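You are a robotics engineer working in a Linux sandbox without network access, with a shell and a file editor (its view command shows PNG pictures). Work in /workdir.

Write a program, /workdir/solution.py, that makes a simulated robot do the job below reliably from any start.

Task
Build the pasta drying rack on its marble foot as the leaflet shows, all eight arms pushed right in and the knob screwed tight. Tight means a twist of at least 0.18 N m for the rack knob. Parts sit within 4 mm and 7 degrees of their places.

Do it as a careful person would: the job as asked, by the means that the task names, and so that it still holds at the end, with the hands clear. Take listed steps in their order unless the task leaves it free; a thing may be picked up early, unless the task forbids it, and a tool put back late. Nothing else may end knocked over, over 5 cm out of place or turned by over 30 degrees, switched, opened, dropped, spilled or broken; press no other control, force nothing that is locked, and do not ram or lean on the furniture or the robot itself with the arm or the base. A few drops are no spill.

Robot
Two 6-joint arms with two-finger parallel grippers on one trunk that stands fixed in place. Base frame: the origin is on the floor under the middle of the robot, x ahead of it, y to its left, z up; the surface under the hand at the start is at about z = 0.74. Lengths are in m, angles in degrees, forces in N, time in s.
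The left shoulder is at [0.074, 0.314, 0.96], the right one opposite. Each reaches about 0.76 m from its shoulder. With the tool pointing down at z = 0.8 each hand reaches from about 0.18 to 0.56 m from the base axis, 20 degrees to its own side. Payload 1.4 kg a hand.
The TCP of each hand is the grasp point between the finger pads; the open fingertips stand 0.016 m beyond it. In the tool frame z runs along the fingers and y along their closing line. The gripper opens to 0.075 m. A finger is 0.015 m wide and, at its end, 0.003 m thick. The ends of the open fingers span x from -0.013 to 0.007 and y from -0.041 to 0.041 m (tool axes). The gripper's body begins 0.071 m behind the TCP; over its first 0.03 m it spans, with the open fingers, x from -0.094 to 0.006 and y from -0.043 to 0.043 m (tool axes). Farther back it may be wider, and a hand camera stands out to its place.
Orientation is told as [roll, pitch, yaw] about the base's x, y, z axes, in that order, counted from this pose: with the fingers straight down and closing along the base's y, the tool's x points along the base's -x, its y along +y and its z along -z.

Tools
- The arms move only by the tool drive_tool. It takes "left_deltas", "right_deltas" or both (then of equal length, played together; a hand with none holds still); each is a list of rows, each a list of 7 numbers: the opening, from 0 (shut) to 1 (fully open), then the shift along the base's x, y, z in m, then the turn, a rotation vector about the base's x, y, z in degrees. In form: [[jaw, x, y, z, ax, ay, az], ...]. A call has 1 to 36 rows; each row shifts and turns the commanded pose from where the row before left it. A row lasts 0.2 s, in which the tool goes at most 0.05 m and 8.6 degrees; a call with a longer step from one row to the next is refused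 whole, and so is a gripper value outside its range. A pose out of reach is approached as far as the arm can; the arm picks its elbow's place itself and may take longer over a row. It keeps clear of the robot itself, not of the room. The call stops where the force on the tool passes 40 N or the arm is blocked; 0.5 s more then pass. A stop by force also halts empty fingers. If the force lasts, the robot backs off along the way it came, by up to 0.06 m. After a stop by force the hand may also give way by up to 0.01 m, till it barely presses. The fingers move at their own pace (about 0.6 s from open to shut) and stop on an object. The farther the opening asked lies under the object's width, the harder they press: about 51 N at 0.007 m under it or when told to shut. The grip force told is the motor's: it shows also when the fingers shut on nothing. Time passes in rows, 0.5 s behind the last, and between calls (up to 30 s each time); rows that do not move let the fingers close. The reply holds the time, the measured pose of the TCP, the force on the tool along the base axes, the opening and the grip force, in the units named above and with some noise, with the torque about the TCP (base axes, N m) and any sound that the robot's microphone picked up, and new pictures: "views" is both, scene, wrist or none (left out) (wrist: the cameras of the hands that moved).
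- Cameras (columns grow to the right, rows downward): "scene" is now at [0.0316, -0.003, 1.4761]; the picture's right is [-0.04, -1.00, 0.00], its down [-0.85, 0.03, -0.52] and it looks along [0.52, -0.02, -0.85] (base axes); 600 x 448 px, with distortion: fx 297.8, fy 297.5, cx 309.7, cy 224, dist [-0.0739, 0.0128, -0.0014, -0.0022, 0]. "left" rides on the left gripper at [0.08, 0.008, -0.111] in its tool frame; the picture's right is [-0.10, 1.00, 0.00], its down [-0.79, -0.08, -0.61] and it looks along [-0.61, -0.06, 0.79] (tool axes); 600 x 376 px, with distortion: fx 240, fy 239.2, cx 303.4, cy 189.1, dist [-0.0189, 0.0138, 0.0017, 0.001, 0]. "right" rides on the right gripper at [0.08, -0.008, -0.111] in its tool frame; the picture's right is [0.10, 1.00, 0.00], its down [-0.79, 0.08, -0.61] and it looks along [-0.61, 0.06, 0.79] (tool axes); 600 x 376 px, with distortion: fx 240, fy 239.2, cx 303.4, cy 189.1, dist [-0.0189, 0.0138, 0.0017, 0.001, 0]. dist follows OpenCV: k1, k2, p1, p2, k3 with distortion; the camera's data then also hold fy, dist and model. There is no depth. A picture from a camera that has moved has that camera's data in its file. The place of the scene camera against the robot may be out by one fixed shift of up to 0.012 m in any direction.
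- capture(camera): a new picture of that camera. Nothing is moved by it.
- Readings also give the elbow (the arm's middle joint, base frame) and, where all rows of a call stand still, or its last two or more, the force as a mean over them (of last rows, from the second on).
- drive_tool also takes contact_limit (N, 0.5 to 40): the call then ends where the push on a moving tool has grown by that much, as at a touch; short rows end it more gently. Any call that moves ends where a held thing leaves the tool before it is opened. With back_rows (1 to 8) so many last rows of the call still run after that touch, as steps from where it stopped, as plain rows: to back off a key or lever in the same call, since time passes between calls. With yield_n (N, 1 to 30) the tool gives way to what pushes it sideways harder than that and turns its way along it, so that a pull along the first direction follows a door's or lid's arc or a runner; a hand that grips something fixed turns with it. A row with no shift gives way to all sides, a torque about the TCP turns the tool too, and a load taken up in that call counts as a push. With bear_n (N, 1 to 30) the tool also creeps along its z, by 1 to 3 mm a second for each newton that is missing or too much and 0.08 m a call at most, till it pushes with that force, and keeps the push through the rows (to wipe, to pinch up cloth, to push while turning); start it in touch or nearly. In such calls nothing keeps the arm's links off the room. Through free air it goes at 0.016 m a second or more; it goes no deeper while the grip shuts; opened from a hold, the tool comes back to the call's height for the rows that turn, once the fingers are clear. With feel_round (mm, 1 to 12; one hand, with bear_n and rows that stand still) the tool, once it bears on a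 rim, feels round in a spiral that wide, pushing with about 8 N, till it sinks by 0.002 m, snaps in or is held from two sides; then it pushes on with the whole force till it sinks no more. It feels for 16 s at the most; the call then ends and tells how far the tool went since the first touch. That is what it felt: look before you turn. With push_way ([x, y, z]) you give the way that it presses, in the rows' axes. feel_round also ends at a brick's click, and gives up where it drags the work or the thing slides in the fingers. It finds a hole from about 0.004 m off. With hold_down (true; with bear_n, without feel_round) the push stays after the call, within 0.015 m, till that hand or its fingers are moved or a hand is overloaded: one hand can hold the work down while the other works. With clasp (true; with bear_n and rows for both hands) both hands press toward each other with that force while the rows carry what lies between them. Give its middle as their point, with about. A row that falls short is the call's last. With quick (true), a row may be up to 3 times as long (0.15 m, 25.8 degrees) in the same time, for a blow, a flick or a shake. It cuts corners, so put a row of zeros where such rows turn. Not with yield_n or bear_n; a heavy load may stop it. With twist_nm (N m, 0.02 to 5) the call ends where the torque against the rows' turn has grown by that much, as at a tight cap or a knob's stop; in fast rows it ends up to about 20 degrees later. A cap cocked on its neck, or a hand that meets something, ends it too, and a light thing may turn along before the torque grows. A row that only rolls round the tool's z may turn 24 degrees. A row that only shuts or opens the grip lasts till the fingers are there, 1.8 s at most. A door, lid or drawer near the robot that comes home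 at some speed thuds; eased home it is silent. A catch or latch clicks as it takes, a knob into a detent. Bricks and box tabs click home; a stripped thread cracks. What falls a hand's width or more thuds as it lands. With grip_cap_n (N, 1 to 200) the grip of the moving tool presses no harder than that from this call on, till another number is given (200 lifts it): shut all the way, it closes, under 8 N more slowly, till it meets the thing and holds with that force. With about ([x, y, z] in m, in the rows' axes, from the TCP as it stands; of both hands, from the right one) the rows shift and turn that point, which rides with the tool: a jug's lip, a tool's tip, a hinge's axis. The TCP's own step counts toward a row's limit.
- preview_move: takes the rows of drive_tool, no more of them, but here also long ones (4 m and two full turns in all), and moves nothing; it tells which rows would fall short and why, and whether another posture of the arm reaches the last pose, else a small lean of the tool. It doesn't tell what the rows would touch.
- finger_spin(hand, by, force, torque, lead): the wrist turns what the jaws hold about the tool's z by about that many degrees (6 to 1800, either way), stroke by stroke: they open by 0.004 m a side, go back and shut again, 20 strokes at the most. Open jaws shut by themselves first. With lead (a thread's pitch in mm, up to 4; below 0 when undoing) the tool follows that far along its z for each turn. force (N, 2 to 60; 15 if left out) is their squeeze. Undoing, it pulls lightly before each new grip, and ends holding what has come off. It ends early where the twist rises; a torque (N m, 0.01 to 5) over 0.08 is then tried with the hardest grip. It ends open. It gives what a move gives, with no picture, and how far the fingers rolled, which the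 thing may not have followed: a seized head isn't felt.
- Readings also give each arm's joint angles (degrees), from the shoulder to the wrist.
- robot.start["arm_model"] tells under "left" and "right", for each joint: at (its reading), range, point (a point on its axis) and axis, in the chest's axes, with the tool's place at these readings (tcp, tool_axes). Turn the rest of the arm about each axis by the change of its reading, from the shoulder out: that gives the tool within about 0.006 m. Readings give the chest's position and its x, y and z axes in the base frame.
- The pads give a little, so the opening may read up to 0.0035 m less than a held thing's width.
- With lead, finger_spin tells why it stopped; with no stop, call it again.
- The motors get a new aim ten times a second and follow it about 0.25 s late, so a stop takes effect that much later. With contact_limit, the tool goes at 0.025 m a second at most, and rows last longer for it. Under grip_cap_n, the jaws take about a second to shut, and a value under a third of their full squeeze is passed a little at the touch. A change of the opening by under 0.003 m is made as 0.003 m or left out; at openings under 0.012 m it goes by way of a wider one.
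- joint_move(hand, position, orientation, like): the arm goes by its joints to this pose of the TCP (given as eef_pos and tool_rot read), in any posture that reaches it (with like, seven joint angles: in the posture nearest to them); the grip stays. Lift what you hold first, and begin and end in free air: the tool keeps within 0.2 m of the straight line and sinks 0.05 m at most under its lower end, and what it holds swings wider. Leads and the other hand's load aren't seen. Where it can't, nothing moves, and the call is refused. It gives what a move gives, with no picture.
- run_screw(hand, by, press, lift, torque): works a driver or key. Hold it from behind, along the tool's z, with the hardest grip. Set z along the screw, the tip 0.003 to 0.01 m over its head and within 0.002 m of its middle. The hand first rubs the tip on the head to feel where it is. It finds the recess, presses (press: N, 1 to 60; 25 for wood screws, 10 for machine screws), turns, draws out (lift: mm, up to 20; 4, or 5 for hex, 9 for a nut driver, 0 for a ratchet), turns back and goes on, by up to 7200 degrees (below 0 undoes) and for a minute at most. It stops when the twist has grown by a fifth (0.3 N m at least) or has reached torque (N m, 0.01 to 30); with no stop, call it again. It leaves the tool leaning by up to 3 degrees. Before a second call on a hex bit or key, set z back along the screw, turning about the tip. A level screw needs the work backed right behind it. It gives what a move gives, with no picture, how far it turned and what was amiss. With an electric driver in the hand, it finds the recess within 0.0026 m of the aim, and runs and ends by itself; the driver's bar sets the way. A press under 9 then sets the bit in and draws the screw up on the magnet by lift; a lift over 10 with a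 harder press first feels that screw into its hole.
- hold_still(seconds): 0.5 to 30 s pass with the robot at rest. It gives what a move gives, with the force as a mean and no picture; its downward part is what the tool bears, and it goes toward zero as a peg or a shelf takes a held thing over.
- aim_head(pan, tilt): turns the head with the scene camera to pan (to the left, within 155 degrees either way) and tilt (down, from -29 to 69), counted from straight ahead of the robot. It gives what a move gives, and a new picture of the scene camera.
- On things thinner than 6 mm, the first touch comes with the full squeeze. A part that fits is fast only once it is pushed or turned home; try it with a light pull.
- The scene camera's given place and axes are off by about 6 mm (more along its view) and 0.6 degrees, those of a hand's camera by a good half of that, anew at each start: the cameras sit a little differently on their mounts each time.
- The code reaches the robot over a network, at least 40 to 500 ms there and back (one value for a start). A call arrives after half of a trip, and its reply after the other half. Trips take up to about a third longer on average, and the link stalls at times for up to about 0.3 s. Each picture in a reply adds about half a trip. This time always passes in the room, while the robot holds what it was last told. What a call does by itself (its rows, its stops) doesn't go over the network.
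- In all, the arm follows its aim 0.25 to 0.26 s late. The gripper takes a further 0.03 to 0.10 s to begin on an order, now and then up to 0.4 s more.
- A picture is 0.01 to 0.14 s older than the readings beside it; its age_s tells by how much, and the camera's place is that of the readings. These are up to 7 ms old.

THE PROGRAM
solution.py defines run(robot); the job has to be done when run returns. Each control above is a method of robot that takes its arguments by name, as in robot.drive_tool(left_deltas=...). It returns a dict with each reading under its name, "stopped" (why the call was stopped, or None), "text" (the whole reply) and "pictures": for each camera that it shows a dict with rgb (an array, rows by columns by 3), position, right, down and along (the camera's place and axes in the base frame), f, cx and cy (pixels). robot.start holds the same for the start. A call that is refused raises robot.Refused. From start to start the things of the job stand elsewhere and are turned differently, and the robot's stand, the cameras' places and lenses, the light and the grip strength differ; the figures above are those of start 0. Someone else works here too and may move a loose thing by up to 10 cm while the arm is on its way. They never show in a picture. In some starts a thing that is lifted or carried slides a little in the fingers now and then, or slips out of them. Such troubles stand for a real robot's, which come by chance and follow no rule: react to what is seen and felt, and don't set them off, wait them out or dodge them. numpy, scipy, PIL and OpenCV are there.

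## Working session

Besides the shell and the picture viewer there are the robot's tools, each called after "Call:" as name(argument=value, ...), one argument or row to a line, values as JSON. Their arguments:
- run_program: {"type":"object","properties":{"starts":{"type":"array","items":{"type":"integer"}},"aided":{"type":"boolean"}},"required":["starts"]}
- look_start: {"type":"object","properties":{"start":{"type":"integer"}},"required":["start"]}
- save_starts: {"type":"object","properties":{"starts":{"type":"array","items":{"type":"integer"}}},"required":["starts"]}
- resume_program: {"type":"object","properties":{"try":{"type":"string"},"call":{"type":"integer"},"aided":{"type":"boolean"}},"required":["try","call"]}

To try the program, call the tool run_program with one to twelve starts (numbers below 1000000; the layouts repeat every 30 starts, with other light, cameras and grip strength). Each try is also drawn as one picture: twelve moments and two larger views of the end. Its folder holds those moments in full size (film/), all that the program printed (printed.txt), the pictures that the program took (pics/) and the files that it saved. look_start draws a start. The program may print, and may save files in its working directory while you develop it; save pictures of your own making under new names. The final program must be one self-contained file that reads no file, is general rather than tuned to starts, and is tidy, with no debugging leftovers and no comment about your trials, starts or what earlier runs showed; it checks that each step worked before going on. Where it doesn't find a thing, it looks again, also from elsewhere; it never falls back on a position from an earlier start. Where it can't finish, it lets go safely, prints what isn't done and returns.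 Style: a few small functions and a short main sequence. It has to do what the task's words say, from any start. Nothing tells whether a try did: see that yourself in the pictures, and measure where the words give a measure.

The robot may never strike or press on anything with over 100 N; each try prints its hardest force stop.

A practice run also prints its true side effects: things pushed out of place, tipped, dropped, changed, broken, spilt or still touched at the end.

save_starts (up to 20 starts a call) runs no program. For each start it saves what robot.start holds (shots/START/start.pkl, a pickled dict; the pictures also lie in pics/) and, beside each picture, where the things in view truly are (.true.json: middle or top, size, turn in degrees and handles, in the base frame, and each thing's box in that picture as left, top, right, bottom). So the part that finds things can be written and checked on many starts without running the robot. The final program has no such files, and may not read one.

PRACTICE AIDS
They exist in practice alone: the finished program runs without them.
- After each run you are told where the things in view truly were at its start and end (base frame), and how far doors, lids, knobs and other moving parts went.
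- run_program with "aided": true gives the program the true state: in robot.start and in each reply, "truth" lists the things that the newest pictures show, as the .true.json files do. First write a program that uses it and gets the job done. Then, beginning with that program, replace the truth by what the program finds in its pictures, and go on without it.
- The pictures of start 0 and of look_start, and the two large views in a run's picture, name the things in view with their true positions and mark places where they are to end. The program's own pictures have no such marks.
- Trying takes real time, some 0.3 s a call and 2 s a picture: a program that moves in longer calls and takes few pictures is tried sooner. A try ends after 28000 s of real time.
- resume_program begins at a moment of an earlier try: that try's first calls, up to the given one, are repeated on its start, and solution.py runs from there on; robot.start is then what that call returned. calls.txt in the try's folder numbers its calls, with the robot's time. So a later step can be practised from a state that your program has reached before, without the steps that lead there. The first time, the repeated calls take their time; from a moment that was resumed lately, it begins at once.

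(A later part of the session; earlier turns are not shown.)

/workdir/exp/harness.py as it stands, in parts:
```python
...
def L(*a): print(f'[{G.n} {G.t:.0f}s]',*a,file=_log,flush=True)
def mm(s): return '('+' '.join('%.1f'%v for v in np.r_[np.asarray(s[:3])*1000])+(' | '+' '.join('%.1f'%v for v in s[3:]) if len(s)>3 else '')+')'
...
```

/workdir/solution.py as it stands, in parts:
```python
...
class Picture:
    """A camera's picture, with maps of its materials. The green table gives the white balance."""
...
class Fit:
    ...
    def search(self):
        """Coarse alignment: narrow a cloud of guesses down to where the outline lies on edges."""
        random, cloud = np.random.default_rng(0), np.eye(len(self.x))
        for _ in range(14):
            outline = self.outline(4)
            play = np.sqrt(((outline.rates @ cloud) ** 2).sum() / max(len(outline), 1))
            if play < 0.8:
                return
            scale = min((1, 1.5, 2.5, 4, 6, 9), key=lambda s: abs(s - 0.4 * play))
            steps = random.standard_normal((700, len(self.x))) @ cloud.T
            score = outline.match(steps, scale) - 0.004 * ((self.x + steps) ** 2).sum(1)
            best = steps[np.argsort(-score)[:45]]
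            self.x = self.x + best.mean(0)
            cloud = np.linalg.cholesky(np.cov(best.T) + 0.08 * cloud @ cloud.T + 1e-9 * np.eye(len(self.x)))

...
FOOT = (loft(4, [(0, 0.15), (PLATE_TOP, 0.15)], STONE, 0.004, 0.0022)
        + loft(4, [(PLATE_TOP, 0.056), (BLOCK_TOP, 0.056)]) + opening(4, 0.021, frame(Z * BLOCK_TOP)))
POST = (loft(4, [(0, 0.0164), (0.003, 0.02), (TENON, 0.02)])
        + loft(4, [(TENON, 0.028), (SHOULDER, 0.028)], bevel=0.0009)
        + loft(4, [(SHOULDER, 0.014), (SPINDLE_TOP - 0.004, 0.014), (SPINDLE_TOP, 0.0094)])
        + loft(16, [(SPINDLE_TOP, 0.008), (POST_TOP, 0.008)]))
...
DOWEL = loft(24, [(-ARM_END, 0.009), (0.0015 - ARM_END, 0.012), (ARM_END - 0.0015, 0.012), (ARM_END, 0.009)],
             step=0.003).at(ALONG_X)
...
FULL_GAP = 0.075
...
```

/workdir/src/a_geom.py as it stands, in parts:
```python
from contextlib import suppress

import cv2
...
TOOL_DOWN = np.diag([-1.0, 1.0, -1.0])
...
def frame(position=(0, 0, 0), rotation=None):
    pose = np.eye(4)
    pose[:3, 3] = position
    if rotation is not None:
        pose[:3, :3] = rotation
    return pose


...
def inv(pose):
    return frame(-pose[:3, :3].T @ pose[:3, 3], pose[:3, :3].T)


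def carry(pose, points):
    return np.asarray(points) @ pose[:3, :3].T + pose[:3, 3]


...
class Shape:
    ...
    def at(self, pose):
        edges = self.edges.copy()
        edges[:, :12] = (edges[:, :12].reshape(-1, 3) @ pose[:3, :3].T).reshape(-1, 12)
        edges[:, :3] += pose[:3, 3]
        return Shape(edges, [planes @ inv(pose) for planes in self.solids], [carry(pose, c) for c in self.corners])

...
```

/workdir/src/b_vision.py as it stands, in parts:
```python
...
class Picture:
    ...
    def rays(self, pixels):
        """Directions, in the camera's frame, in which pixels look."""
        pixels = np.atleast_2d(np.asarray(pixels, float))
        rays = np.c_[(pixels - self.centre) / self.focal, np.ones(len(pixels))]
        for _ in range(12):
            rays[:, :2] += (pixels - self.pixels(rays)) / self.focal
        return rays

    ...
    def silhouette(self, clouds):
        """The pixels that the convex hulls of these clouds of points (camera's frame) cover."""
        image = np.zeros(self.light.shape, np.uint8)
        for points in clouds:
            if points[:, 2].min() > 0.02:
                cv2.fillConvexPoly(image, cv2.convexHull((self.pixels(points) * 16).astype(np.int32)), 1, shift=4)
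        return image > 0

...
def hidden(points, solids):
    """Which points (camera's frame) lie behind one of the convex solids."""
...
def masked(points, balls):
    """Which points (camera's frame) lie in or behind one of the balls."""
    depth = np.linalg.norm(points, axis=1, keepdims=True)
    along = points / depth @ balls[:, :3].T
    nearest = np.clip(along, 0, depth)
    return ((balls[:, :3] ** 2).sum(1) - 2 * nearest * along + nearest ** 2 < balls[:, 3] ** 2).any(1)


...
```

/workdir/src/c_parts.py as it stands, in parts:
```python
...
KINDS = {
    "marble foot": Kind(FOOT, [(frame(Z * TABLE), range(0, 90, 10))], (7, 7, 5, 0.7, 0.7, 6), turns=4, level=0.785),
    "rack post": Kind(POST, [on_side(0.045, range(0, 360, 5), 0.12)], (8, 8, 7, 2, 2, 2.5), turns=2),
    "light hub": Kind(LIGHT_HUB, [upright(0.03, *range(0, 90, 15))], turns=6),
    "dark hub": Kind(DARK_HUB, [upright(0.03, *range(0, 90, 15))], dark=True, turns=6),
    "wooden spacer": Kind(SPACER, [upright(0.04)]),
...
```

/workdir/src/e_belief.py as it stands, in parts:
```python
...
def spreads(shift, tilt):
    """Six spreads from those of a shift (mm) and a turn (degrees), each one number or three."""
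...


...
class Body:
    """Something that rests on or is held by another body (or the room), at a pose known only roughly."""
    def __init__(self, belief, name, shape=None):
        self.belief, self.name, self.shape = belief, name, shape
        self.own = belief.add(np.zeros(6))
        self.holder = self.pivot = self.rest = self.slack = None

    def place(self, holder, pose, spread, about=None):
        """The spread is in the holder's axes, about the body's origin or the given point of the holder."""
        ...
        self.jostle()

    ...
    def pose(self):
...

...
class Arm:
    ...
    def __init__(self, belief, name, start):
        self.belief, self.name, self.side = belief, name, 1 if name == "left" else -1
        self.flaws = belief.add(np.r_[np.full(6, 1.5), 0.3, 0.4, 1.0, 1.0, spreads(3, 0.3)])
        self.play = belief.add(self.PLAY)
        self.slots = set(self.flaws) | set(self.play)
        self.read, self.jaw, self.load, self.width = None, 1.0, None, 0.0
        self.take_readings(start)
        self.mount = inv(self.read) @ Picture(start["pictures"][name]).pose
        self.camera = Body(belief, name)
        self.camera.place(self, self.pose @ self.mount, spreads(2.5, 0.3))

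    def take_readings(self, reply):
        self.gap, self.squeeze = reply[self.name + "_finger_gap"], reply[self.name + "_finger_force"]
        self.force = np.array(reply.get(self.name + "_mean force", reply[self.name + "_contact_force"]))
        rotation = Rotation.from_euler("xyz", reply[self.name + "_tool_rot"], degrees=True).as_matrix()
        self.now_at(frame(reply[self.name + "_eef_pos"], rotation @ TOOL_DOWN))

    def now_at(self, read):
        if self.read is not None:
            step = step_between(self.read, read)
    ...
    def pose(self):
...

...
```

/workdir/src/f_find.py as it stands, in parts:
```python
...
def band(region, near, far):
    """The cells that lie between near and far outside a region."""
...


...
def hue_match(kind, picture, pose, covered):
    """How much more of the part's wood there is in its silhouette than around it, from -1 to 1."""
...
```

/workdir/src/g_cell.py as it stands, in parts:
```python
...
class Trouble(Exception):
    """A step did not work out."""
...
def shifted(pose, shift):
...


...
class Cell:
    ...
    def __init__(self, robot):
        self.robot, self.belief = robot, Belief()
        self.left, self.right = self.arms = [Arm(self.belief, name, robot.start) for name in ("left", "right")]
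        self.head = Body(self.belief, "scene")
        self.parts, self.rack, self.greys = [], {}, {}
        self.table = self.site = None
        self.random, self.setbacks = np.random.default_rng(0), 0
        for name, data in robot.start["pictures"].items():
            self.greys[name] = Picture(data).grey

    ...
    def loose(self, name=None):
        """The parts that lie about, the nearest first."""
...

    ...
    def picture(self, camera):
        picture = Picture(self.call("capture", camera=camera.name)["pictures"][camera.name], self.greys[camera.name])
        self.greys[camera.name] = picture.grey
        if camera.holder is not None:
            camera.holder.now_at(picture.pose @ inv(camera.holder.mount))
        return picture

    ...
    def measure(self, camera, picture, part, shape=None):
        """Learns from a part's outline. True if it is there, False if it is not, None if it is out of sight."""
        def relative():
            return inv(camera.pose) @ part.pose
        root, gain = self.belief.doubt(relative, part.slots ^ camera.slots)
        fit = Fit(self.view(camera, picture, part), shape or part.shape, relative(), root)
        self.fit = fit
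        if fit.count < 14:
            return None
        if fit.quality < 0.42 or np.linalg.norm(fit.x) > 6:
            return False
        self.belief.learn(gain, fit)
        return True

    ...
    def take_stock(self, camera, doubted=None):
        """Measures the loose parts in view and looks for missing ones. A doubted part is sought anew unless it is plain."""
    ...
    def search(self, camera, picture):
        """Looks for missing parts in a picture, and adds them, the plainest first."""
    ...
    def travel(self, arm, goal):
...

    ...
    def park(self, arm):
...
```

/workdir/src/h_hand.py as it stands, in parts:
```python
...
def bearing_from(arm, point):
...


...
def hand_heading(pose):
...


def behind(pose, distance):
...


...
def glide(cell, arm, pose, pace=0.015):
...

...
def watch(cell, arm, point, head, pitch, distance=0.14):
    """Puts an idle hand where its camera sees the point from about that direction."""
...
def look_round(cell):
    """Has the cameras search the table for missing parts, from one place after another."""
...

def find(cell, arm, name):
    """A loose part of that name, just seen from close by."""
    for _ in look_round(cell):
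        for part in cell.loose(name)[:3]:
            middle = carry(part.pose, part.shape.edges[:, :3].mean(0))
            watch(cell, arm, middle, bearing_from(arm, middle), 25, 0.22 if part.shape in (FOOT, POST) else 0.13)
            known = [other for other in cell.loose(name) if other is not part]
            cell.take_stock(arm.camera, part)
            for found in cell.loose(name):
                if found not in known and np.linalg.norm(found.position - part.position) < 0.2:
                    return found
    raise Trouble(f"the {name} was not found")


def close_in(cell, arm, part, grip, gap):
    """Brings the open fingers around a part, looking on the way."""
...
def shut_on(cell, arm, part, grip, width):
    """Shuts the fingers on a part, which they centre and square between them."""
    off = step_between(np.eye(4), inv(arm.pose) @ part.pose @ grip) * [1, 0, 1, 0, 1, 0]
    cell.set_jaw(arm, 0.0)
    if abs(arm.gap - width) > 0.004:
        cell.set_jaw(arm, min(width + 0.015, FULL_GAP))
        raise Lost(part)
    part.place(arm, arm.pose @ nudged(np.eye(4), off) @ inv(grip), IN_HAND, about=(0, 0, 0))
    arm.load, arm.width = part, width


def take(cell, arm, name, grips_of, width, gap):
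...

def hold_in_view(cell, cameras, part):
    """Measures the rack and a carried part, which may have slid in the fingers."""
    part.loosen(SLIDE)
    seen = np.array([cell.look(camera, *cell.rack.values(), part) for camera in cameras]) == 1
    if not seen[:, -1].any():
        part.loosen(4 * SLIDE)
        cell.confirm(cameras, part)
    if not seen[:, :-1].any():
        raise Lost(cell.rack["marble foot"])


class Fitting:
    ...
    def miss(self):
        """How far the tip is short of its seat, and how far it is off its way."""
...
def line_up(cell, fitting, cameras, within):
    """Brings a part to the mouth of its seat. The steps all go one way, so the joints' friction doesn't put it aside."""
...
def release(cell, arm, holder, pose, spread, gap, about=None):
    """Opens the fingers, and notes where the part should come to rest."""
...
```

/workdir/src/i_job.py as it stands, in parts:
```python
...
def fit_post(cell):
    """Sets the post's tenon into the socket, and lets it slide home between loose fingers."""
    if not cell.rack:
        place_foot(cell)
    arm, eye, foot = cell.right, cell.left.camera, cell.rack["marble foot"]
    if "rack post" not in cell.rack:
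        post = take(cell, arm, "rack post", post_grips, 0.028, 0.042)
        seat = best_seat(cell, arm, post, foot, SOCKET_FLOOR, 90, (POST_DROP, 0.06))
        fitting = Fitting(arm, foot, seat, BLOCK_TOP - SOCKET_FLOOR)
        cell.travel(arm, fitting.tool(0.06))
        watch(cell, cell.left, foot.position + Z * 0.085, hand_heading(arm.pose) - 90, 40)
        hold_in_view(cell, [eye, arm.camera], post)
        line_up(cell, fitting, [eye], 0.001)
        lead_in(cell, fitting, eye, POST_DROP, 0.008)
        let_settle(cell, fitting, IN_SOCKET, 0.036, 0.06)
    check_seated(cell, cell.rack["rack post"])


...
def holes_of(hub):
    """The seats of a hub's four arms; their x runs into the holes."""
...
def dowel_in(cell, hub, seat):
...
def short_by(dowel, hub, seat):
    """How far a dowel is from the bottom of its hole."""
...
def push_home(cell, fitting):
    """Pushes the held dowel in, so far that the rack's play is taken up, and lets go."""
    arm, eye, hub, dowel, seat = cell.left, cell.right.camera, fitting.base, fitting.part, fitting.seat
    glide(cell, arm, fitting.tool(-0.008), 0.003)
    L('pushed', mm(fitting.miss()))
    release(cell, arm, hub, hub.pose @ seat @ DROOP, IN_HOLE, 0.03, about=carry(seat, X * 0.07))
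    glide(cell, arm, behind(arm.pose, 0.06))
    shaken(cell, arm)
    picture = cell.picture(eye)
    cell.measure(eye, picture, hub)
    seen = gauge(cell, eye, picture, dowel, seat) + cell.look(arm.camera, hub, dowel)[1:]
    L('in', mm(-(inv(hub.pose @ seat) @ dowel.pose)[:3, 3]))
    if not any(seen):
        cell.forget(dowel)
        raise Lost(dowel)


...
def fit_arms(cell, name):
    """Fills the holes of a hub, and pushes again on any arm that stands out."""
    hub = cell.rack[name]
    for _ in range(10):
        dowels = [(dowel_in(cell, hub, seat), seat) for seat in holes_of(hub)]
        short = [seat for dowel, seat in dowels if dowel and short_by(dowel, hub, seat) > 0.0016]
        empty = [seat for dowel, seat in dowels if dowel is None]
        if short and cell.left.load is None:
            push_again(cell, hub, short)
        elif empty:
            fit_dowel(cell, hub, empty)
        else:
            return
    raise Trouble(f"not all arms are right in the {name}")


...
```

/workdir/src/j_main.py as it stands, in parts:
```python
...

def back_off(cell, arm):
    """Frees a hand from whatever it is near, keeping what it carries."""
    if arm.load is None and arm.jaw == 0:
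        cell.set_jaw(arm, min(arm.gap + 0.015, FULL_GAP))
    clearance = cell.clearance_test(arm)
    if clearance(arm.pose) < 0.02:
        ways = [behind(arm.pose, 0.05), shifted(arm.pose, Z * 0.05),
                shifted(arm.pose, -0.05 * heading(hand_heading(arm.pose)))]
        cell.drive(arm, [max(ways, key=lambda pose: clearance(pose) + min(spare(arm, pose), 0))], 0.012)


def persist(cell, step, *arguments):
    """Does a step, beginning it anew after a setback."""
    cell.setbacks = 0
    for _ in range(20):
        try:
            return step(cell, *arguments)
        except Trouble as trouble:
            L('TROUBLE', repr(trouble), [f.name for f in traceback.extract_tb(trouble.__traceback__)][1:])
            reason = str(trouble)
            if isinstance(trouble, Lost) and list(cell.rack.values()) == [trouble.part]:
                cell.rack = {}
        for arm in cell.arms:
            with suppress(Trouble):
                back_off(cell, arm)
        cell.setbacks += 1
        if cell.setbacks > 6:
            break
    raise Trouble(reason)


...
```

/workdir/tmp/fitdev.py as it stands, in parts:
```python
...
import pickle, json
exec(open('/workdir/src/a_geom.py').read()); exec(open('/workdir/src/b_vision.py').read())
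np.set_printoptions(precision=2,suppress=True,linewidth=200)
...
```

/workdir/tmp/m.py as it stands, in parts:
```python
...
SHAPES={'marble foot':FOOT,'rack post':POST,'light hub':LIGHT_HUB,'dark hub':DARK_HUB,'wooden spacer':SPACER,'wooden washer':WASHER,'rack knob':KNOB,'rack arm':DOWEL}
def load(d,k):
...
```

View /workdir/tmp/a.png

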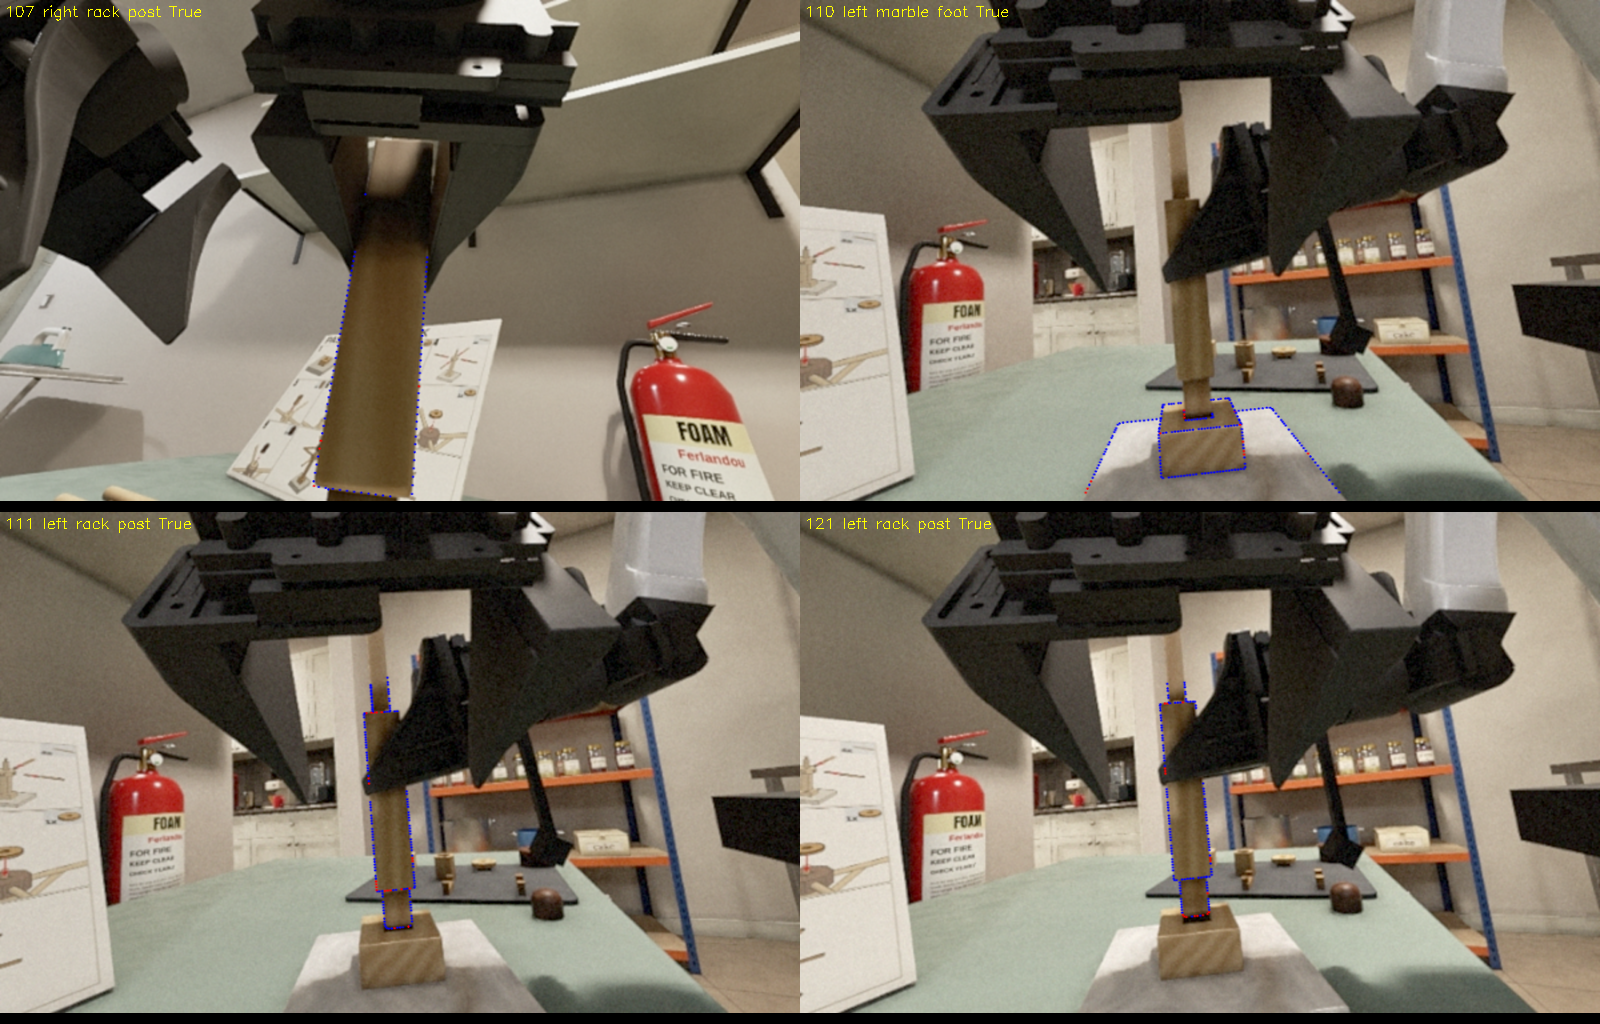

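```bash
cd /workdir && cat tmp/base.py | head -30; cat > tmp/hue.py <<'E'
import re,sys
exec(open('/workdir/tmp/m.py').read().split("if __name__")[0])
rows=[]
for d in sorted(glob.glob('runs/030_start*')):
    for l in open(d+'/log.txt'):
        m=re.search(r'#(\d+) (left|right) sees ([a-z ]+): True q([\d.]+) n(\d+) \|x\|([\d.]+).*est-true \(([-\d. ]+)\)',l)
        if not m: continue
        k=int(m[1]); v,name,before,after,root,cam,res=load(d,k)
        w=v.picture.pose@after
        if w[2,3]>0.80 or name=='marble foot': continue
        pic=v.picture; whole=pic.silhouette(SHAPES[name].at(after).corners); reg=whole|band(whole,0,7)
        ij=np.argwhere(reg); 
        if not len(ij): continue
        far=pic.rays(ij[:,::-1])*1.5; cov=np.zeros_like(reg); cov[tuple(ij.T)]=hidden(far,v.solids)|masked(far,v.balls)
        h=hue_match(KINDS[name],pic,after,cov); e=np.array(m[7].split(),float)
        rows.append((d[-3:],k,name,float(m[4]),int(m[5]),h,np.linalg.norm(e),np.linalg.norm(after[:3,3]),(whole&~cov).sum()/max(whole.sum(),1)))
pickle.dump(rows,open('tmp/hue.pkl','wb'))
for name in SHAPES:
    for good in (1,0):
        r=np.array([x[3:] for x in rows if x[2]==name and (x[6]<16)==good and x[7]<0.33])
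        if len(r): print(name,good,len(r),'q',np.percentile(r[:,0],[0,2,10,50,100]).round(2).tolist(),'hue',np.percentile(r[:,2],[0,2,10,50,100]).round(2).tolist())
for x in rows:
    if x[7]<0.33 and (x[6]>16 or x[3]+x[5]<1.2): print(x[:3],np.round(x[3:],2).tolist())
E
timeout 500 python3 tmp/hue.py 2>&1 | cut -c1-150 | head -90
```

```text
import sys; sys.path.insert(0,'/workdir')
import pickle, json, time, glob
for f in sorted(glob.glob('/workdir/src/[a-z]_*.py')): exec(compile(open(f).read(),f,'exec'))
from dev import pose as rpose, q6, Kin, Rec
np.set_printoptions(precision=2,suppress=True,linewidth=200)
def tile(ims,cols,w,h,out='tmp/a.png',labels=None):
    T=[]
    for k,im in enumerate(ims):
        s=min(w/im.shape[1],h/im.shape[0]); im=cv2.resize(im,None,fx=s,fy=s,interpolation=cv2.INTER_AREA if s<1 else cv2.INTER_CUBIC)[:h,:w]
        c=np.zeros((h,w,3),np.uint8); c[:im.shape[0],:im.shape[1]]=im
        if labels: cv2.putText(c,str(labels[k]),(4,16),0,0.5,(0,255,255),1)
        T.append(c)
    while len(T)%cols: T.append(T[0]*0)
    cv2.imwrite(out,np.vstack([np.hstack(T[i:i+cols]) for i in range(0,len(T),cols)]))
def bright(pic,sc=1,gamma=0.7):
    return cv2.resize((255*(pic.rgb[:,:,::-1]/255)**gamma).astype(np.uint8),None,fx=sc,fy=sc,interpolation=cv2.INTER_CUBIC)
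def draw_balls(im,pic,B,sc):
    B=moved(B,inv(pic.pose)); m=np.zeros(im.shape[:2],np.uint8)
    for b in B:
        if b[2]<b[3]+0.005 or np.abs(b[:2]/b[2]).max()>1.7: continue
        d=unit(b[:3]); u=unit(np.cross(d,X)); v=np.cross(d,u); a=np.linspace(0,6.28,16)[:,None]
        cv2.fillPoly(m,[((pic.pixels(b[:3]+b[3]*(u*np.cos(a)+v*np.sin(a)))+0.5)*sc).astype(np.int32)],1)
    cv2.drawContours(im,cv2.findContours(m,cv2.RETR_LIST,cv2.CHAIN_APPROX_NONE)[0],-1,(0,0,255),1)
    return im
def draw_outline(im,view,shape,pose,sc):
    o=Outline(view,shape,pose,np.eye(6)*1e-3)
    if not len(o): return o.pixels
    off,sure,drop=o.offsets(2)
    for p,d,s in zip(o.pixels,off-0.84*drop,sure):
        cv2.circle(im,tuple(np.round(((p+0.5)*sc-0.5)*16).astype(int)),int(5*sc+4),(255,0,0) if abs(d)<0.8 and s>0.3 else (0,0,255),-1,cv2.LINE_AA,4)
rack post 1 81 q [0.5, 0.58, 0.73, 0.88, 1.0] hue [-1.0, -1.0, -1.0, 0.54, 0.95]
light hub 1 10 q [0.75, 0.76, 0.8, 0.86, 0.95] hue [0.81, 0.81, 0.82, 0.91, 0.96]
dark hub 1 8 q [0.7, 0.71, 0.74, 0.83, 1.0] hue [0.49, 0.49, 0.49, 0.74, 0.97]
wooden spacer 1 6 q [0.77, 0.78, 0.8, 0.86, 0.97] hue [0.71, 0.71, 0.72, 0.84, 0.91]
wooden washer 1 8 q [0.75, 0.76, 0.78, 0.92, 1.0] hue [0.86, 0.87, 0.87, 0.93, 0.99]
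rack knob 1 9 q [0.55, 0.56, 0.61, 0.92, 1.0] hue [0.41, 0.45, 0.57, 0.86, 0.98]
rack arm 1 75 q [0.43, 0.58, 0.72, 0.88, 1.0] hue [0.07, 0.1, 0.16, 0.77, 0.9]
rack arm 0 18 q [0.44, 0.45, 0.48, 0.77, 0.95] hue [-1.0, -0.67, -0.03, 0.39, 0.84]
('139', 265, 'rack post') [0.85, 170.0, -1.0, 4.85, 0.33, 0.26]
('139', 306, 'rack arm') [0.43, 111.0, 0.63, 15.68, 0.32, 1.0]
('139', 370, 'rack post') [0.79, 173.0, -1.0, 3.2, 0.33, 0.18]
('139', 421, 'rack post') [0.82, 178.0, -1.0, 3.44, 0.33, 0.37]
('139', 1367, 'rack knob') [0.55, 59.0, 0.61, 4.59, 0.21, 1.0]
('139', 1368, 'rack knob') [0.62, 64.0, 0.41, 4.55, 0.18, 1.0]
('146', 208, 'rack arm') [0.97, 88.0, 0.21, 4.67, 0.24, 1.0]
('146', 209, 'rack arm') [0.92, 89.0, 0.2, 4.57, 0.2, 1.0]
('146', 277, 'rack arm') [0.97, 87.0, 0.17, 5.67, 0.24, 1.0]
('146', 278, 'rack arm') [0.97, 89.0, 0.19, 5.7, 0.2, 1.0]
('146', 282, 'rack post') [0.85, 176.0, -1.0, 6.01, 0.33, 0.47]
('146', 290, 'rack post') [0.88, 175.0, -1.0, 6.11, 0.33, 0.46]
('146', 298, 'rack post') [0.89, 176.0, -1.0, 6.26, 0.33, 0.46]
('146', 306, 'rack post') [0.87, 171.0, -1.0, 6.34, 0.33, 0.46]
('146', 310, 'rack post') [0.88, 171.0, -1.0, 5.6, 0.33, 0.46]
('146', 329, 'rack arm') [0.91, 87.0, 0.17, 7.0, 0.24, 1.0]
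('146', 330, 'rack arm') [0.88, 85.0, 0.18, 6.88, 0.2, 1.0]
('146', 334, 'rack post') [0.87, 173.0, -1.0, 5.43, 0.33, 0.48]
('146', 342, 'rack post') [0.89, 168.0, -1.0, 6.04, 0.33, 0.46]
('146', 350, 'rack post') [0.92, 166.0, -1.0, 6.07, 0.33, 0.46]
('146', 358, 'rack post') [0.9, 165.0, -1.0, 6.08, 0.33, 0.47]
('146', 362, 'rack post') [0.92, 166.0, -1.0, 5.3, 0.33, 0.47]
('146', 381, 'rack arm') [0.93, 90.0, 0.15, 7.37, 0.2, 1.0]
('146', 385, 'rack post') [0.85, 171.0, -1.0, 5.19, 0.33, 0.47]
('146', 393, 'rack post') [0.89, 169.0, -1.0, 6.2, 0.33, 0.43]
('146', 401, 'rack post') [0.89, 169.0, -1.0, 6.21, 0.33, 0.43]
('146', 409, 'rack post') [0.88, 169.0, -1.0, 6.15, 0.33, 0.43]
('146', 413, 'rack post') [0.87, 168.0, -1.0, 5.79, 0.33, 0.43]
('146', 478, 'dark hub') [0.7, 208.0, 0.49, 8.41, 0.18, 1.0]
('146', 532, 'rack arm') [0.97, 74.0, 0.14, 7.75, 0.24, 1.0]
('146', 533, 'rack arm') [0.93, 76.0, 0.09, 7.75, 0.2, 1.0]
('146', 615, 'rack arm') [0.99, 77.0, 0.15, 7.99, 0.24, 1.0]
('146', 616, 'rack arm') [0.97, 73.0, 0.07, 7.97, 0.2, 1.0]
('146', 873, 'rack arm') [1.0, 76.0, 0.16, 8.82, 0.24, 1.0]
('146', 874, 'rack arm') [0.99, 75.0, 0.11, 8.7, 0.2, 1.0]
('146', 1067, 'rack arm') [0.99, 75.0, 0.15, 9.73, 0.24, 1.0]
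('146', 1068, 'rack arm') [0.96, 76.0, 0.14, 9.71, 0.2, 1.0]
('148', 232, 'rack arm') [0.89, 116.0, 0.75, 16.3, 0.26, 0.94]
('148', 233, 'rack arm') [0.91, 115.0, 0.76, 17.02, 0.28, 0.93]
('148', 234, 'rack arm') [0.44, 60.0, 0.0, 43.57, 0.33, 0.6]
('148', 236, 'rack arm') [0.49, 110.0, 0.65, 21.29, 0.32, 0.93]
('148', 243, 'rack arm') [0.9, 67.0, 0.08, 16.43, 0.24, 0.89]
('148', 244, 'rack arm') [0.86, 67.0, -0.02, 16.44, 0.21, 0.85]
('148', 318, 'rack arm') [0.94, 117.0, 0.77, 16.71, 0.26, 0.94]
('148', 319, 'rack arm') [0.47, 78.0, 0.16, 43.59, 0.3, 0.75]
('148', 322, 'rack arm') [0.74, 106.0, 0.78, 16.57, 0.32, 0.93]
('148', 328, 'rack arm') [0.95, 69.0, 0.02, 16.64, 0.24, 0.89]
('148', 329, 'rack arm') [0.9, 67.0, -0.04, 16.71, 0.21, 0.84]
('148', 333, 'rack post') [0.75, 167.0, -1.0, 13.59, 0.32, 0.47]
('148', 341, 'rack post') [0.77, 162.0, -1.0, 12.89, 0.32, 0.45]
('148', 349, 'rack post') [0.74, 160.0, -1.0, 13.25, 0.32, 0.45]
('148', 357, 'rack post') [0.72, 160.0, -1.0, 13.4, 0.32, 0.45]
('148', 365, 'rack post') [0.73, 160.0, -1.0, 13.4, 0.32, 0.45]
('148', 373, 'rack post') [0.71, 160.0, -1.0, 13.47, 0.32, 0.45]
('148', 381, 'rack post') [0.75, 160.0, -1.0, 13.47, 0.32, 0.45]
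('148', 389, 'rack post') [0.72, 160.0, -1.0, 13.54, 0.32, 0.45]
('148', 393, 'rack post') [0.5, 148.0, -1.0, 13.56, 0.32, 0.45]
('148', 396, 'rack post') [0.84, 122.0, -1.0, 12.57, 0.33, 0.48]
('148', 404, 'rack post') [0.84, 129.0, -1.0, 12.43, 0.33, 0.44]
('148', 412, 'rack post') [0.85, 129.0, -1.0, 12.05, 0.33, 0.44]
('148', 420, 'rack post') [0.86, 127.0, -1.0, 11.96, 0.33, 0.44]
('148', 428, 'rack post') [0.87, 125.0, -1.0, 11.88, 0.33, 0.44]
('148', 436, 'rack post') [0.88, 125.0, -1.0, 11.94, 0.33, 0.44]
('148', 444, 'rack post') [0.86, 125.0, -1.0, 11.8, 0.33, 0.44]
('148', 452, 'rack post') [0.87, 125.0, -1.0, 11.86, 0.33, 0.44]
('148', 456, 'rack post') [0.6, 160.0, -1.0, 14.45, 0.33, 0.45]
('148', 466, 'rack arm') [0.58, 91.0, 0.24, 43.5, 0.26, 0.87]
('148', 468, 'rack arm') [0.73, 119.0, 0.83, 21.51, 0.26, 0.94]
('148', 469, 'rack arm') [0.87, 116.0, 0.84, 18.0, 0.28, 0.94]
('148', 472, 'rack arm') [0.8, 115.0, 0.76, 17.99, 0.31, 1.0]
('148', 475, 'rack arm') [0.52, 58.0, 0.42, 43.66, 0.25, 0.85]
('148', 476, 'rack arm') [0.69, 54.0, 0.35, 43.66, 0.21, 0.85]
('148', 477, 'rack arm') [0.49, 43.0, -1.0, 43.19, 0.17, 0.22]
('148', 480, 'rack post') [0.8, 161.0, -1.0, 11.6, 0.32, 0.46]
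('148', 488, 'rack post') [0.65, 158.0, -1.0, 15.72, 0.32, 0.46]
```

```bash
cd /workdir && python3 - <<'E'
import re
def sub(f,a,b):
    s=open(f).read(); assert s.count(a)==1,(f,a,s.count(a)); open(f,'w').write(s.replace(a,b))
g='src/g_cell.py'; h='src/h_hand.py'; i='src/i_job.py'; j='src/j_main.py'; e='src/e_belief.py'
sub(g,'''        if camera.holder is not None:
            camera.holder.now_at(picture.pose @ inv(camera.holder.mount))
''','')
sub(e,'''        self.mount = inv(self.read) @ Picture(start["pictures"][name]).pose
        self.camera = Body(belief, name)
        self.camera.place(self, self.pose @ self.mount, spreads(2.5, 0.3))
''','''        self.camera = Body(belief, name)
        self.camera.place(self, Picture(start["pictures"][name]).pose, spreads(2.5, 0.3))
''')
sub(e,'''        self.now_at(frame(reply[self.name + "_eef_pos"], rotation @ TOOL_DOWN))

    def now_at(self, read):
''','''        read = frame(reply[self.name + "_eef_pos"], rotation @ TOOL_DOWN)
''')
sub(e,'''        self.gap, self.squeeze = reply[self.name + "_finger_gap"], reply[self.name + "_finger_force"]
        self.force = np.array(reply.get(self.name + "_mean force", reply[self.name + "_contact_force"]))
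''','''        self.gap = reply[self.name + "_finger_gap"]
''')
sub(e,'self.read, self.jaw, self.load, self.width = None, 1.0, None, 0.0','self.read, self.jaw, self.load, self.width, self.taken_at = None, 1.0, None, 0.0, None')
sub(g,'''        if fit.quality < 0.42 or np.linalg.norm(fit.x) > 6:
''','''        slippery = part.shape is DOWEL and part.holder is None  # its long edges fit even when it is far off along them
        if fit.quality < (0.74 - 0.04 * self.setbacks if slippery else 0.42) or np.linalg.norm(fit.x) > 6:
''')
# find as a generator
sub(h,'''def find(cell, arm, name):
    """A loose part of that name, just seen from close by."""
    for _ in look_round(cell):
        for part in cell.loose(name)[:3]:
            middle = carry(part.pose, part.shape.edges[:, :3].mean(0))
            watch(cell, arm, middle, bearing_from(arm, middle), 25, 0.22 if part.shape in (FOOT, POST) else 0.13)
            known = [other for other in cell.loose(name) if other is not part]
            cell.take_stock(arm.camera, part)
            for found in cell.loose(name):
                if found not in known and np.linalg.norm(found.position - part.position) < 0.2:
                    return found
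    raise Trouble(f"the {name} was not found")
''','''def find(cell, arm, name):
    """A loose part of that name, just seen from close by. Those that gave trouble come last."""
    for _ in look_round(cell):
        for part in sorted(cell.loose(name), key=lambda part: sum(cdist([part.position], cell.awkward)[0] < 0.02))[:3]:
            middle = carry(part.pose, part.shape.edges[:, :3].mean(0))
            watch(cell, arm, middle, bearing_from(arm, middle), 25, 0.22 if part.shape in (FOOT, POST) else 0.13)
            known = [other for other in cell.loose(name) if other is not part]
            cell.take_stock(arm.camera, part)
            new = [found for found in cell.loose(name) if found not in known]
            found = min(new, key=lambda found: np.linalg.norm(found.position - part.position), default=None)
            if found and np.linalg.norm(found.position - part.position) < 0.2:
                cell.awkward.append(found.position)
                return found
    raise Trouble(f"the {name} was not found")
''')
sub(g,'self.parts, self.rack, self.greys = [], {}, {}','self.parts, self.rack, self.greys, self.awkward = [], {}, {}, [0 * Z]')
sub(h,'''    arm.load, arm.width = part, width

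''','''    arm.load, arm.width, arm.taken_at = part, width, arm.pose

''')
sub(h,'''def hold_in_view(''','''def put_back(cell, arm):
    """Lays the part in a hand down where it was taken."""
    part = arm.load
    cell.travel(arm, shifted(arm.taken_at, Z * 0.04))
    glide(cell, arm, shifted(arm.taken_at, Z * 0.001), 0.008)
    release(cell, arm, None, part.pose, KINDS[part.name].spread, min(arm.width + 0.016, FULL_GAP))
    glide(cell, arm, behind(arm.pose, 0.06))


class Sides:
    """Takes the left hand's camera to one side of a point after the other, for a view in depth."""

    def __init__(self, cell, point, *heads):
        self.cell, self.point, self.heads = cell, point, heads

    def __iter__(self):
        self.heads = self.heads[::-1]
        for head in self.heads:
            watch(self.cell, self.cell.left, self.point, head, 40)
            L('side', round(head), round(hand_heading(self.cell.left.pose)))
            yield self.cell.left.camera


def hold_in_view(''')
sub(i,'''        watch(cell, cell.left, foot.position + Z * 0.085, hand_heading(arm.pose) - 90, 40)
        hold_in_view(cell, [eye, arm.camera], post)
        line_up(cell, fitting, [eye], 0.001)
''','''        sides = Sides(cell, foot.position + Z * 0.065, hand_heading(arm.pose) - 140, hand_heading(arm.pose) - 75)
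        hold_in_view(cell, chain([arm.camera], sides), post)
        line_up(cell, fitting, sides, 0.001)
''')
sub('src/a_geom.py','from contextlib import suppress\n','from contextlib import suppress\n')
sub(i,'hold_in_view(cell, chain([arm.camera], sides), post)','hold_in_view(cell, sides, post)')
sub(i,'''    for _ in range(10):
        dowels = [(dowel_in(cell, hub, seat), seat) for seat in holes_of(hub)]
        short = [seat for dowel, seat in dowels if dowel and short_by(dowel, hub, seat) > 0.0016]
''','''    for _ in range(14):
        dowels = [(dowel_in(cell, hub, seat), seat) for seat in holes_of(hub)]
        short = [seat for dowel, seat in dowels
                 if dowel and short_by(dowel, hub, seat) > min(0.001 + 0.0007 * dowel.pushes, 0.0031)]
''')
sub(i,'''    L('pushed', mm(fitting.miss()))
''','''    L('pushed', mm(fitting.miss()))
    dowel.pushes += 1
''')
sub(e,'''        self.holder = self.pivot = self.rest = self.slack = None
''','''        self.holder = self.pivot = self.rest = self.slack = None
        self.pushes = 0
''')
sub(j,'''            with suppress(Trouble):
                back_off(cell, arm)
        cell.setbacks += 1
''','''            with suppress(Trouble):
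                back_off(cell, arm)
                if arm.load and cell.setbacks % 3 == 2:
                    put_back(cell, arm)
        cell.setbacks += 1
''')
sub(j,'''            back_off(cell, arm)
            cell.park(arm)''','''            back_off(cell, arm)
            if arm.load:
                put_back(cell, arm)
            cell.park(arm)''')
E
grep -n "\.force\|\.squeeze\|\.mount\|now_at" src/*.py exp/harness.py; python3 build.py exp/harness.py exp/full.py && python3 -c "import ast;ast.parse(open('solution.py').read())"
```

```text
(no output)
```

Call:
run_program(
  starts=[137,148,229,238,219,221,214,228],
  aided=true,
)

```text
start 137: the program ran to its end; ended at 1836 s after 1014 calls; force stops 0; side effects: pasta arm is still touched; picture: runs/031_start137/film.png
truly, at the start (base frame, m): marble foot middle [0.486, -0.157, 0.766], turned -55.0 degrees; rack post middle [0.5, -0.405, 0.772], turned -90.0 degrees; light hub middle [0.625, -0.56, 0.763], turned 50.0 degrees; rack arm middle [0.387, 0.131, 0.764], turned -92.0 degrees; rack arm middle [0.423, 0.129, 0.764], turned -92.0 degrees; rack arm middle [0.463, 0.128, 0.764], turned -92.0 degrees; rack arm middle [0.501, 0.126, 0.764], turned -92.0 degrees; dark hub middle [0.366, -0.571, 0.763], turned 82.0 degrees; rack arm middle [0.539, 0.124, 0.764], turned -92.0 degrees; rack arm middle [0.577, 0.123, 0.764], turned -92.0 degrees; rack arm middle [0.615, 0.121, 0.764], turned -92.0 degrees; rack arm middle [0.653, 0.12, 0.764], turned -92.0 degrees; wooden spacer middle [0.52, -0.475, 0.768], turned -142.0 degrees; wooden washer middle [0.46, -0.54, 0.76], turned 90.0 degrees; rack knob middle [0.381, -0.335, 0.755], turned 57.0 degrees; hub board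 middle [0.5, -0.48, 0.753], turned -90.0 degrees
truly, at the end (base frame, m): marble foot middle [0.517, -0.172, 0.766], turned 144.0 degrees; rack post middle [0.517, -0.172, 0.906], turned 144.0 degrees; light hub middle [0.517, -0.172, 0.942], turned -125.0 degrees; rack arm middle [0.593, -0.225, 0.939], turned 146.0 degrees; rack arm middle [0.536, -0.262, 1.008], turned 102.0 degrees; rack arm middle [0.463, -0.248, 0.939], turned 54.0 degrees; rack arm middle [0.441, -0.119, 0.939], turned -35.0 degrees; dark hub middle [0.518, -0.172, 1.012], turned -36.0 degrees; rack arm middle [0.57, -0.097, 0.939], turned -125.0 degrees; rack arm middle [0.61, -0.154, 1.008], turned -169.0 degrees; rack arm middle [0.428, -0.189, 1.01], turned 11.0 degrees; rack arm middle [0.502, -0.081, 1.008], turned -80.0 degrees; wooden spacer middle [0.517, -0.172, 0.977], turned 154.0 degrees; wooden washer middle [0.516, -0.172, 1.031], turned -157.0 degrees; rack knob middle [0.381, -0.335, 0.755], turned 57.0 degrees; hub board middle [0.5, -0.48, 0.753], turned -90.0 degrees
EXC Watchdog()

start 148: the simulator could not run this start; take another

start 229: the program did not end by itself; ended at 161 s after 61 calls; force stops 0; side effects: pasta post is still touched; picture: runs/031_start229/film.png
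truly, at the start (base frame, m): marble foot middle [0.487, 0.049, 0.766], turned -126.0 degrees; rack post middle [0.5, -0.205, 0.772], turned -90.0 degrees; light hub middle [0.776, -0.368, 0.755], turned 127.0 degrees; rack arm middle [0.362, 0.34, 0.764], turned -93.0 degrees; rack arm middle [0.398, 0.338, 0.764], turned -93.0 degrees; rack arm middle [0.438, 0.336, 0.764], turned -93.0 degrees; rack arm middle [0.476, 0.334, 0.764], turned -93.0 degrees; dark hub middle [0.535, -0.35, 0.763], turned -90.0 degrees; rack arm middle [0.514, 0.332, 0.764], turned -93.0 degrees; rack arm middle [0.552, 0.33, 0.764], turned -93.0 degrees; rack arm middle [0.59, 0.328, 0.764], turned -93.0 degrees; rack arm middle [0.628, 0.326, 0.764], turned -93.0 degrees; wooden spacer middle [0.569, -0.14, 0.76], turned 147.0 degrees; wooden washer middle [0.46, -0.34, 0.76], turned 90.0 degrees; rack knob middle [0.329, -0.298, 0.76], turned -60.0 degrees; arm board middle [0.494, 0.333, 0.751], turned -93.0 degrees
truly, at the end (base frame, m): marble foot middle [0.368, 0.04, 0.766], turned -131.0 degrees; rack post middle [0.503, -0.204, 0.84], turned -90.0 degrees; light hub middle [0.776, -0.368, 0.755], turned 127.0 degrees; rack arm middle [0.362, 0.34, 0.764], turned -93.0 degrees; rack arm middle [0.398, 0.338, 0.764], turned -93.0 degrees; rack arm middle [0.438, 0.336, 0.764], turned -93.0 degrees; dark hub middle [0.535, -0.35, 0.763], turned -90.0 degrees; wooden spacer middle [0.569, -0.14, 0.76], turned 147.0 degrees; wooden washer middle [0.46, -0.34, 0.76], turned 90.0 degrees; rack knob middle [0.328, -0.298, 0.76], turned -60.0 degrees; hub board middle [0.5, -0.28, 0.753], turned -90.0 degrees; arm board middle [0.494, 0.333, 0.751], turned -93.0 degrees

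start 238: the simulator could not run this start; take another

start 219: the simulator could not run this start; take another

start 221: the program ran to its end; ended at 353 s after 125 calls; force stops 0; side effects: none; picture: runs/031_start221/film.png
truly, at the start (base frame, m): marble foot middle [0.561, -0.04, 0.766], turned -52.0 degrees; rack post middle [0.5, -0.255, 0.772], turned -90.0 degrees; light hub middle [0.753, -0.361, 0.755], turned -35.0 degrees; rack arm middle [0.368, 0.26, 0.764], turned -81.0 degrees; rack arm middle [0.403, 0.265, 0.764], turned -81.0 degrees; rack arm middle [0.443, 0.271, 0.764], turned -81.0 degrees; rack arm middle [0.481, 0.277, 0.764], turned -81.0 degrees; dark hub middle [0.535, -0.4, 0.763], turned -90.0 degrees; rack arm middle [0.518, 0.283, 0.764], turned -81.0 degrees; rack arm middle [0.556, 0.289, 0.764], turned -81.0 degrees; rack arm middle [0.593, 0.294, 0.764], turned -81.0 degrees; rack arm middle [0.631, 0.3, 0.764], turned -81.0 degrees; wooden spacer middle [0.479, -0.202, 0.764], turned -69.0 degrees; wooden washer middle [0.46, -0.39, 0.76], turned 90.0 degrees; rack knob middle [0.326, -0.341, 0.759], turned 5.0 degrees; hub board middle [0.5, -0.33, 0.753], turned -90.0 degrees
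truly, at the end (base frame, m): marble foot middle [0.44, -0.013, 0.766], turned -55.0 degrees; rack post middle [0.44, -0.013, 0.906], turned -55.0 degrees; light hub middle [0.753, -0.361, 0.755], turned -35.0 degrees; rack arm middle [0.368, 0.26, 0.764], turned -81.0 degrees; rack arm middle [0.403, 0.265, 0.764], turned -81.0 degrees; rack arm middle [0.443, 0.271, 0.764], turned -81.0 degrees; rack arm middle [0.481, 0.277, 0.764], turned -81.0 degrees; dark hub middle [0.535, -0.4, 0.763], turned -90.0 degrees; rack arm middle [0.518, 0.283, 0.764], turned -81.0 degrees; rack arm middle [0.556, 0.289, 0.764], turned -81.0 degrees; rack arm middle [0.593, 0.294, 0.764], turned -81.0 degrees; rack arm middle [0.631, 0.3, 0.764], turned -81.0 degrees; wooden spacer middle [0.479, -0.202, 0.764], turned -69.0 degrees; wooden washer middle [0.46, -0.39, 0.76], turned 90.0 degrees; rack knob middle [0.326, -0.341, 0.759], turned 5.0 degrees; hub board middle [0.5, -0.33, 0.753], turned -90.0 degrees
EXC Trouble('the right arm has no way to reach there')

start 214: the simulator could not run this start; take another

start 228: the program ran to its end; ended at 1899 s after 893 calls; force stops 0; side effects: pasta hub is still touched; picture: runs/031_start228/film.png
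truly, at the start (base frame, m): marble foot middle [0.496, -0.022, 0.766], turned 18.0 degrees; rack post middle [0.487, -0.285, 0.772], turned -91.0 degrees; light hub middle [0.753, -0.282, 0.755], turned -92.0 degrees; rack arm middle [0.388, 0.309, 0.764], turned -101.0 degrees; rack arm middle [0.423, 0.302, 0.764], turned -101.0 degrees; rack arm middle [0.463, 0.295, 0.764], turned -101.0 degrees; rack arm middle [0.5, 0.288, 0.764], turned -101.0 degrees; dark hub middle [0.52, -0.431, 0.763], turned -91.0 degrees; rack arm middle [0.537, 0.281, 0.764], turned -101.0 degrees; rack arm middle [0.575, 0.274, 0.764], turned -101.0 degrees; rack arm middle [0.612, 0.267, 0.764], turned -101.0 degrees; rack arm middle [0.649, 0.26, 0.764], turned -101.0 degrees; wooden spacer middle [0.488, -0.348, 0.768], turned 101.0 degrees; wooden washer middle [0.445, -0.42, 0.76], turned 89.0 degrees; rack knob middle [0.333, -0.388, 0.763], turned -163.0 degrees; hub board middle [0.486, -0.36, 0.753], turned -91.0 degrees
truly, at the end (base frame, m): marble foot middle [0.437, -0.028, 0.766], turned -101.0 degrees; rack post middle [0.437, -0.027, 0.907], turned 169.0 degrees; light hub middle [0.437, -0.027, 0.942], turned 169.0 degrees; rack arm middle [0.528, -0.044, 0.938], turned -10.0 degrees; rack arm middle [0.421, -0.118, 0.939], turned -99.0 degrees; rack arm middle [0.345, -0.011, 0.939], turned 170.0 degrees; rack arm middle [0.452, 0.064, 0.938], turned 80.0 degrees; dark hub middle [0.437, -0.027, 1.012], turned 168.0 degrees; rack arm middle [0.512, 0.027, 1.009], turned 36.0 degrees; rack arm middle [0.49, -0.102, 1.009], turned -54.0 degrees; rack arm middle [0.358, -0.075, 1.009], turned -149.0 degrees; rack arm middle [0.385, 0.05, 1.009], turned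 124.0 degrees; wooden spacer middle [0.437, -0.027, 0.977], turned 126.0 degrees; wooden washer middle [0.436, -0.027, 1.031], turned 167.0 degrees; rack knob middle [0.437, -0.027, 1.05], turned -127.0 degrees; arm board middle [0.52, 0.285, 0.751], turned -101.0 degrees
EXC Watchdog()
```

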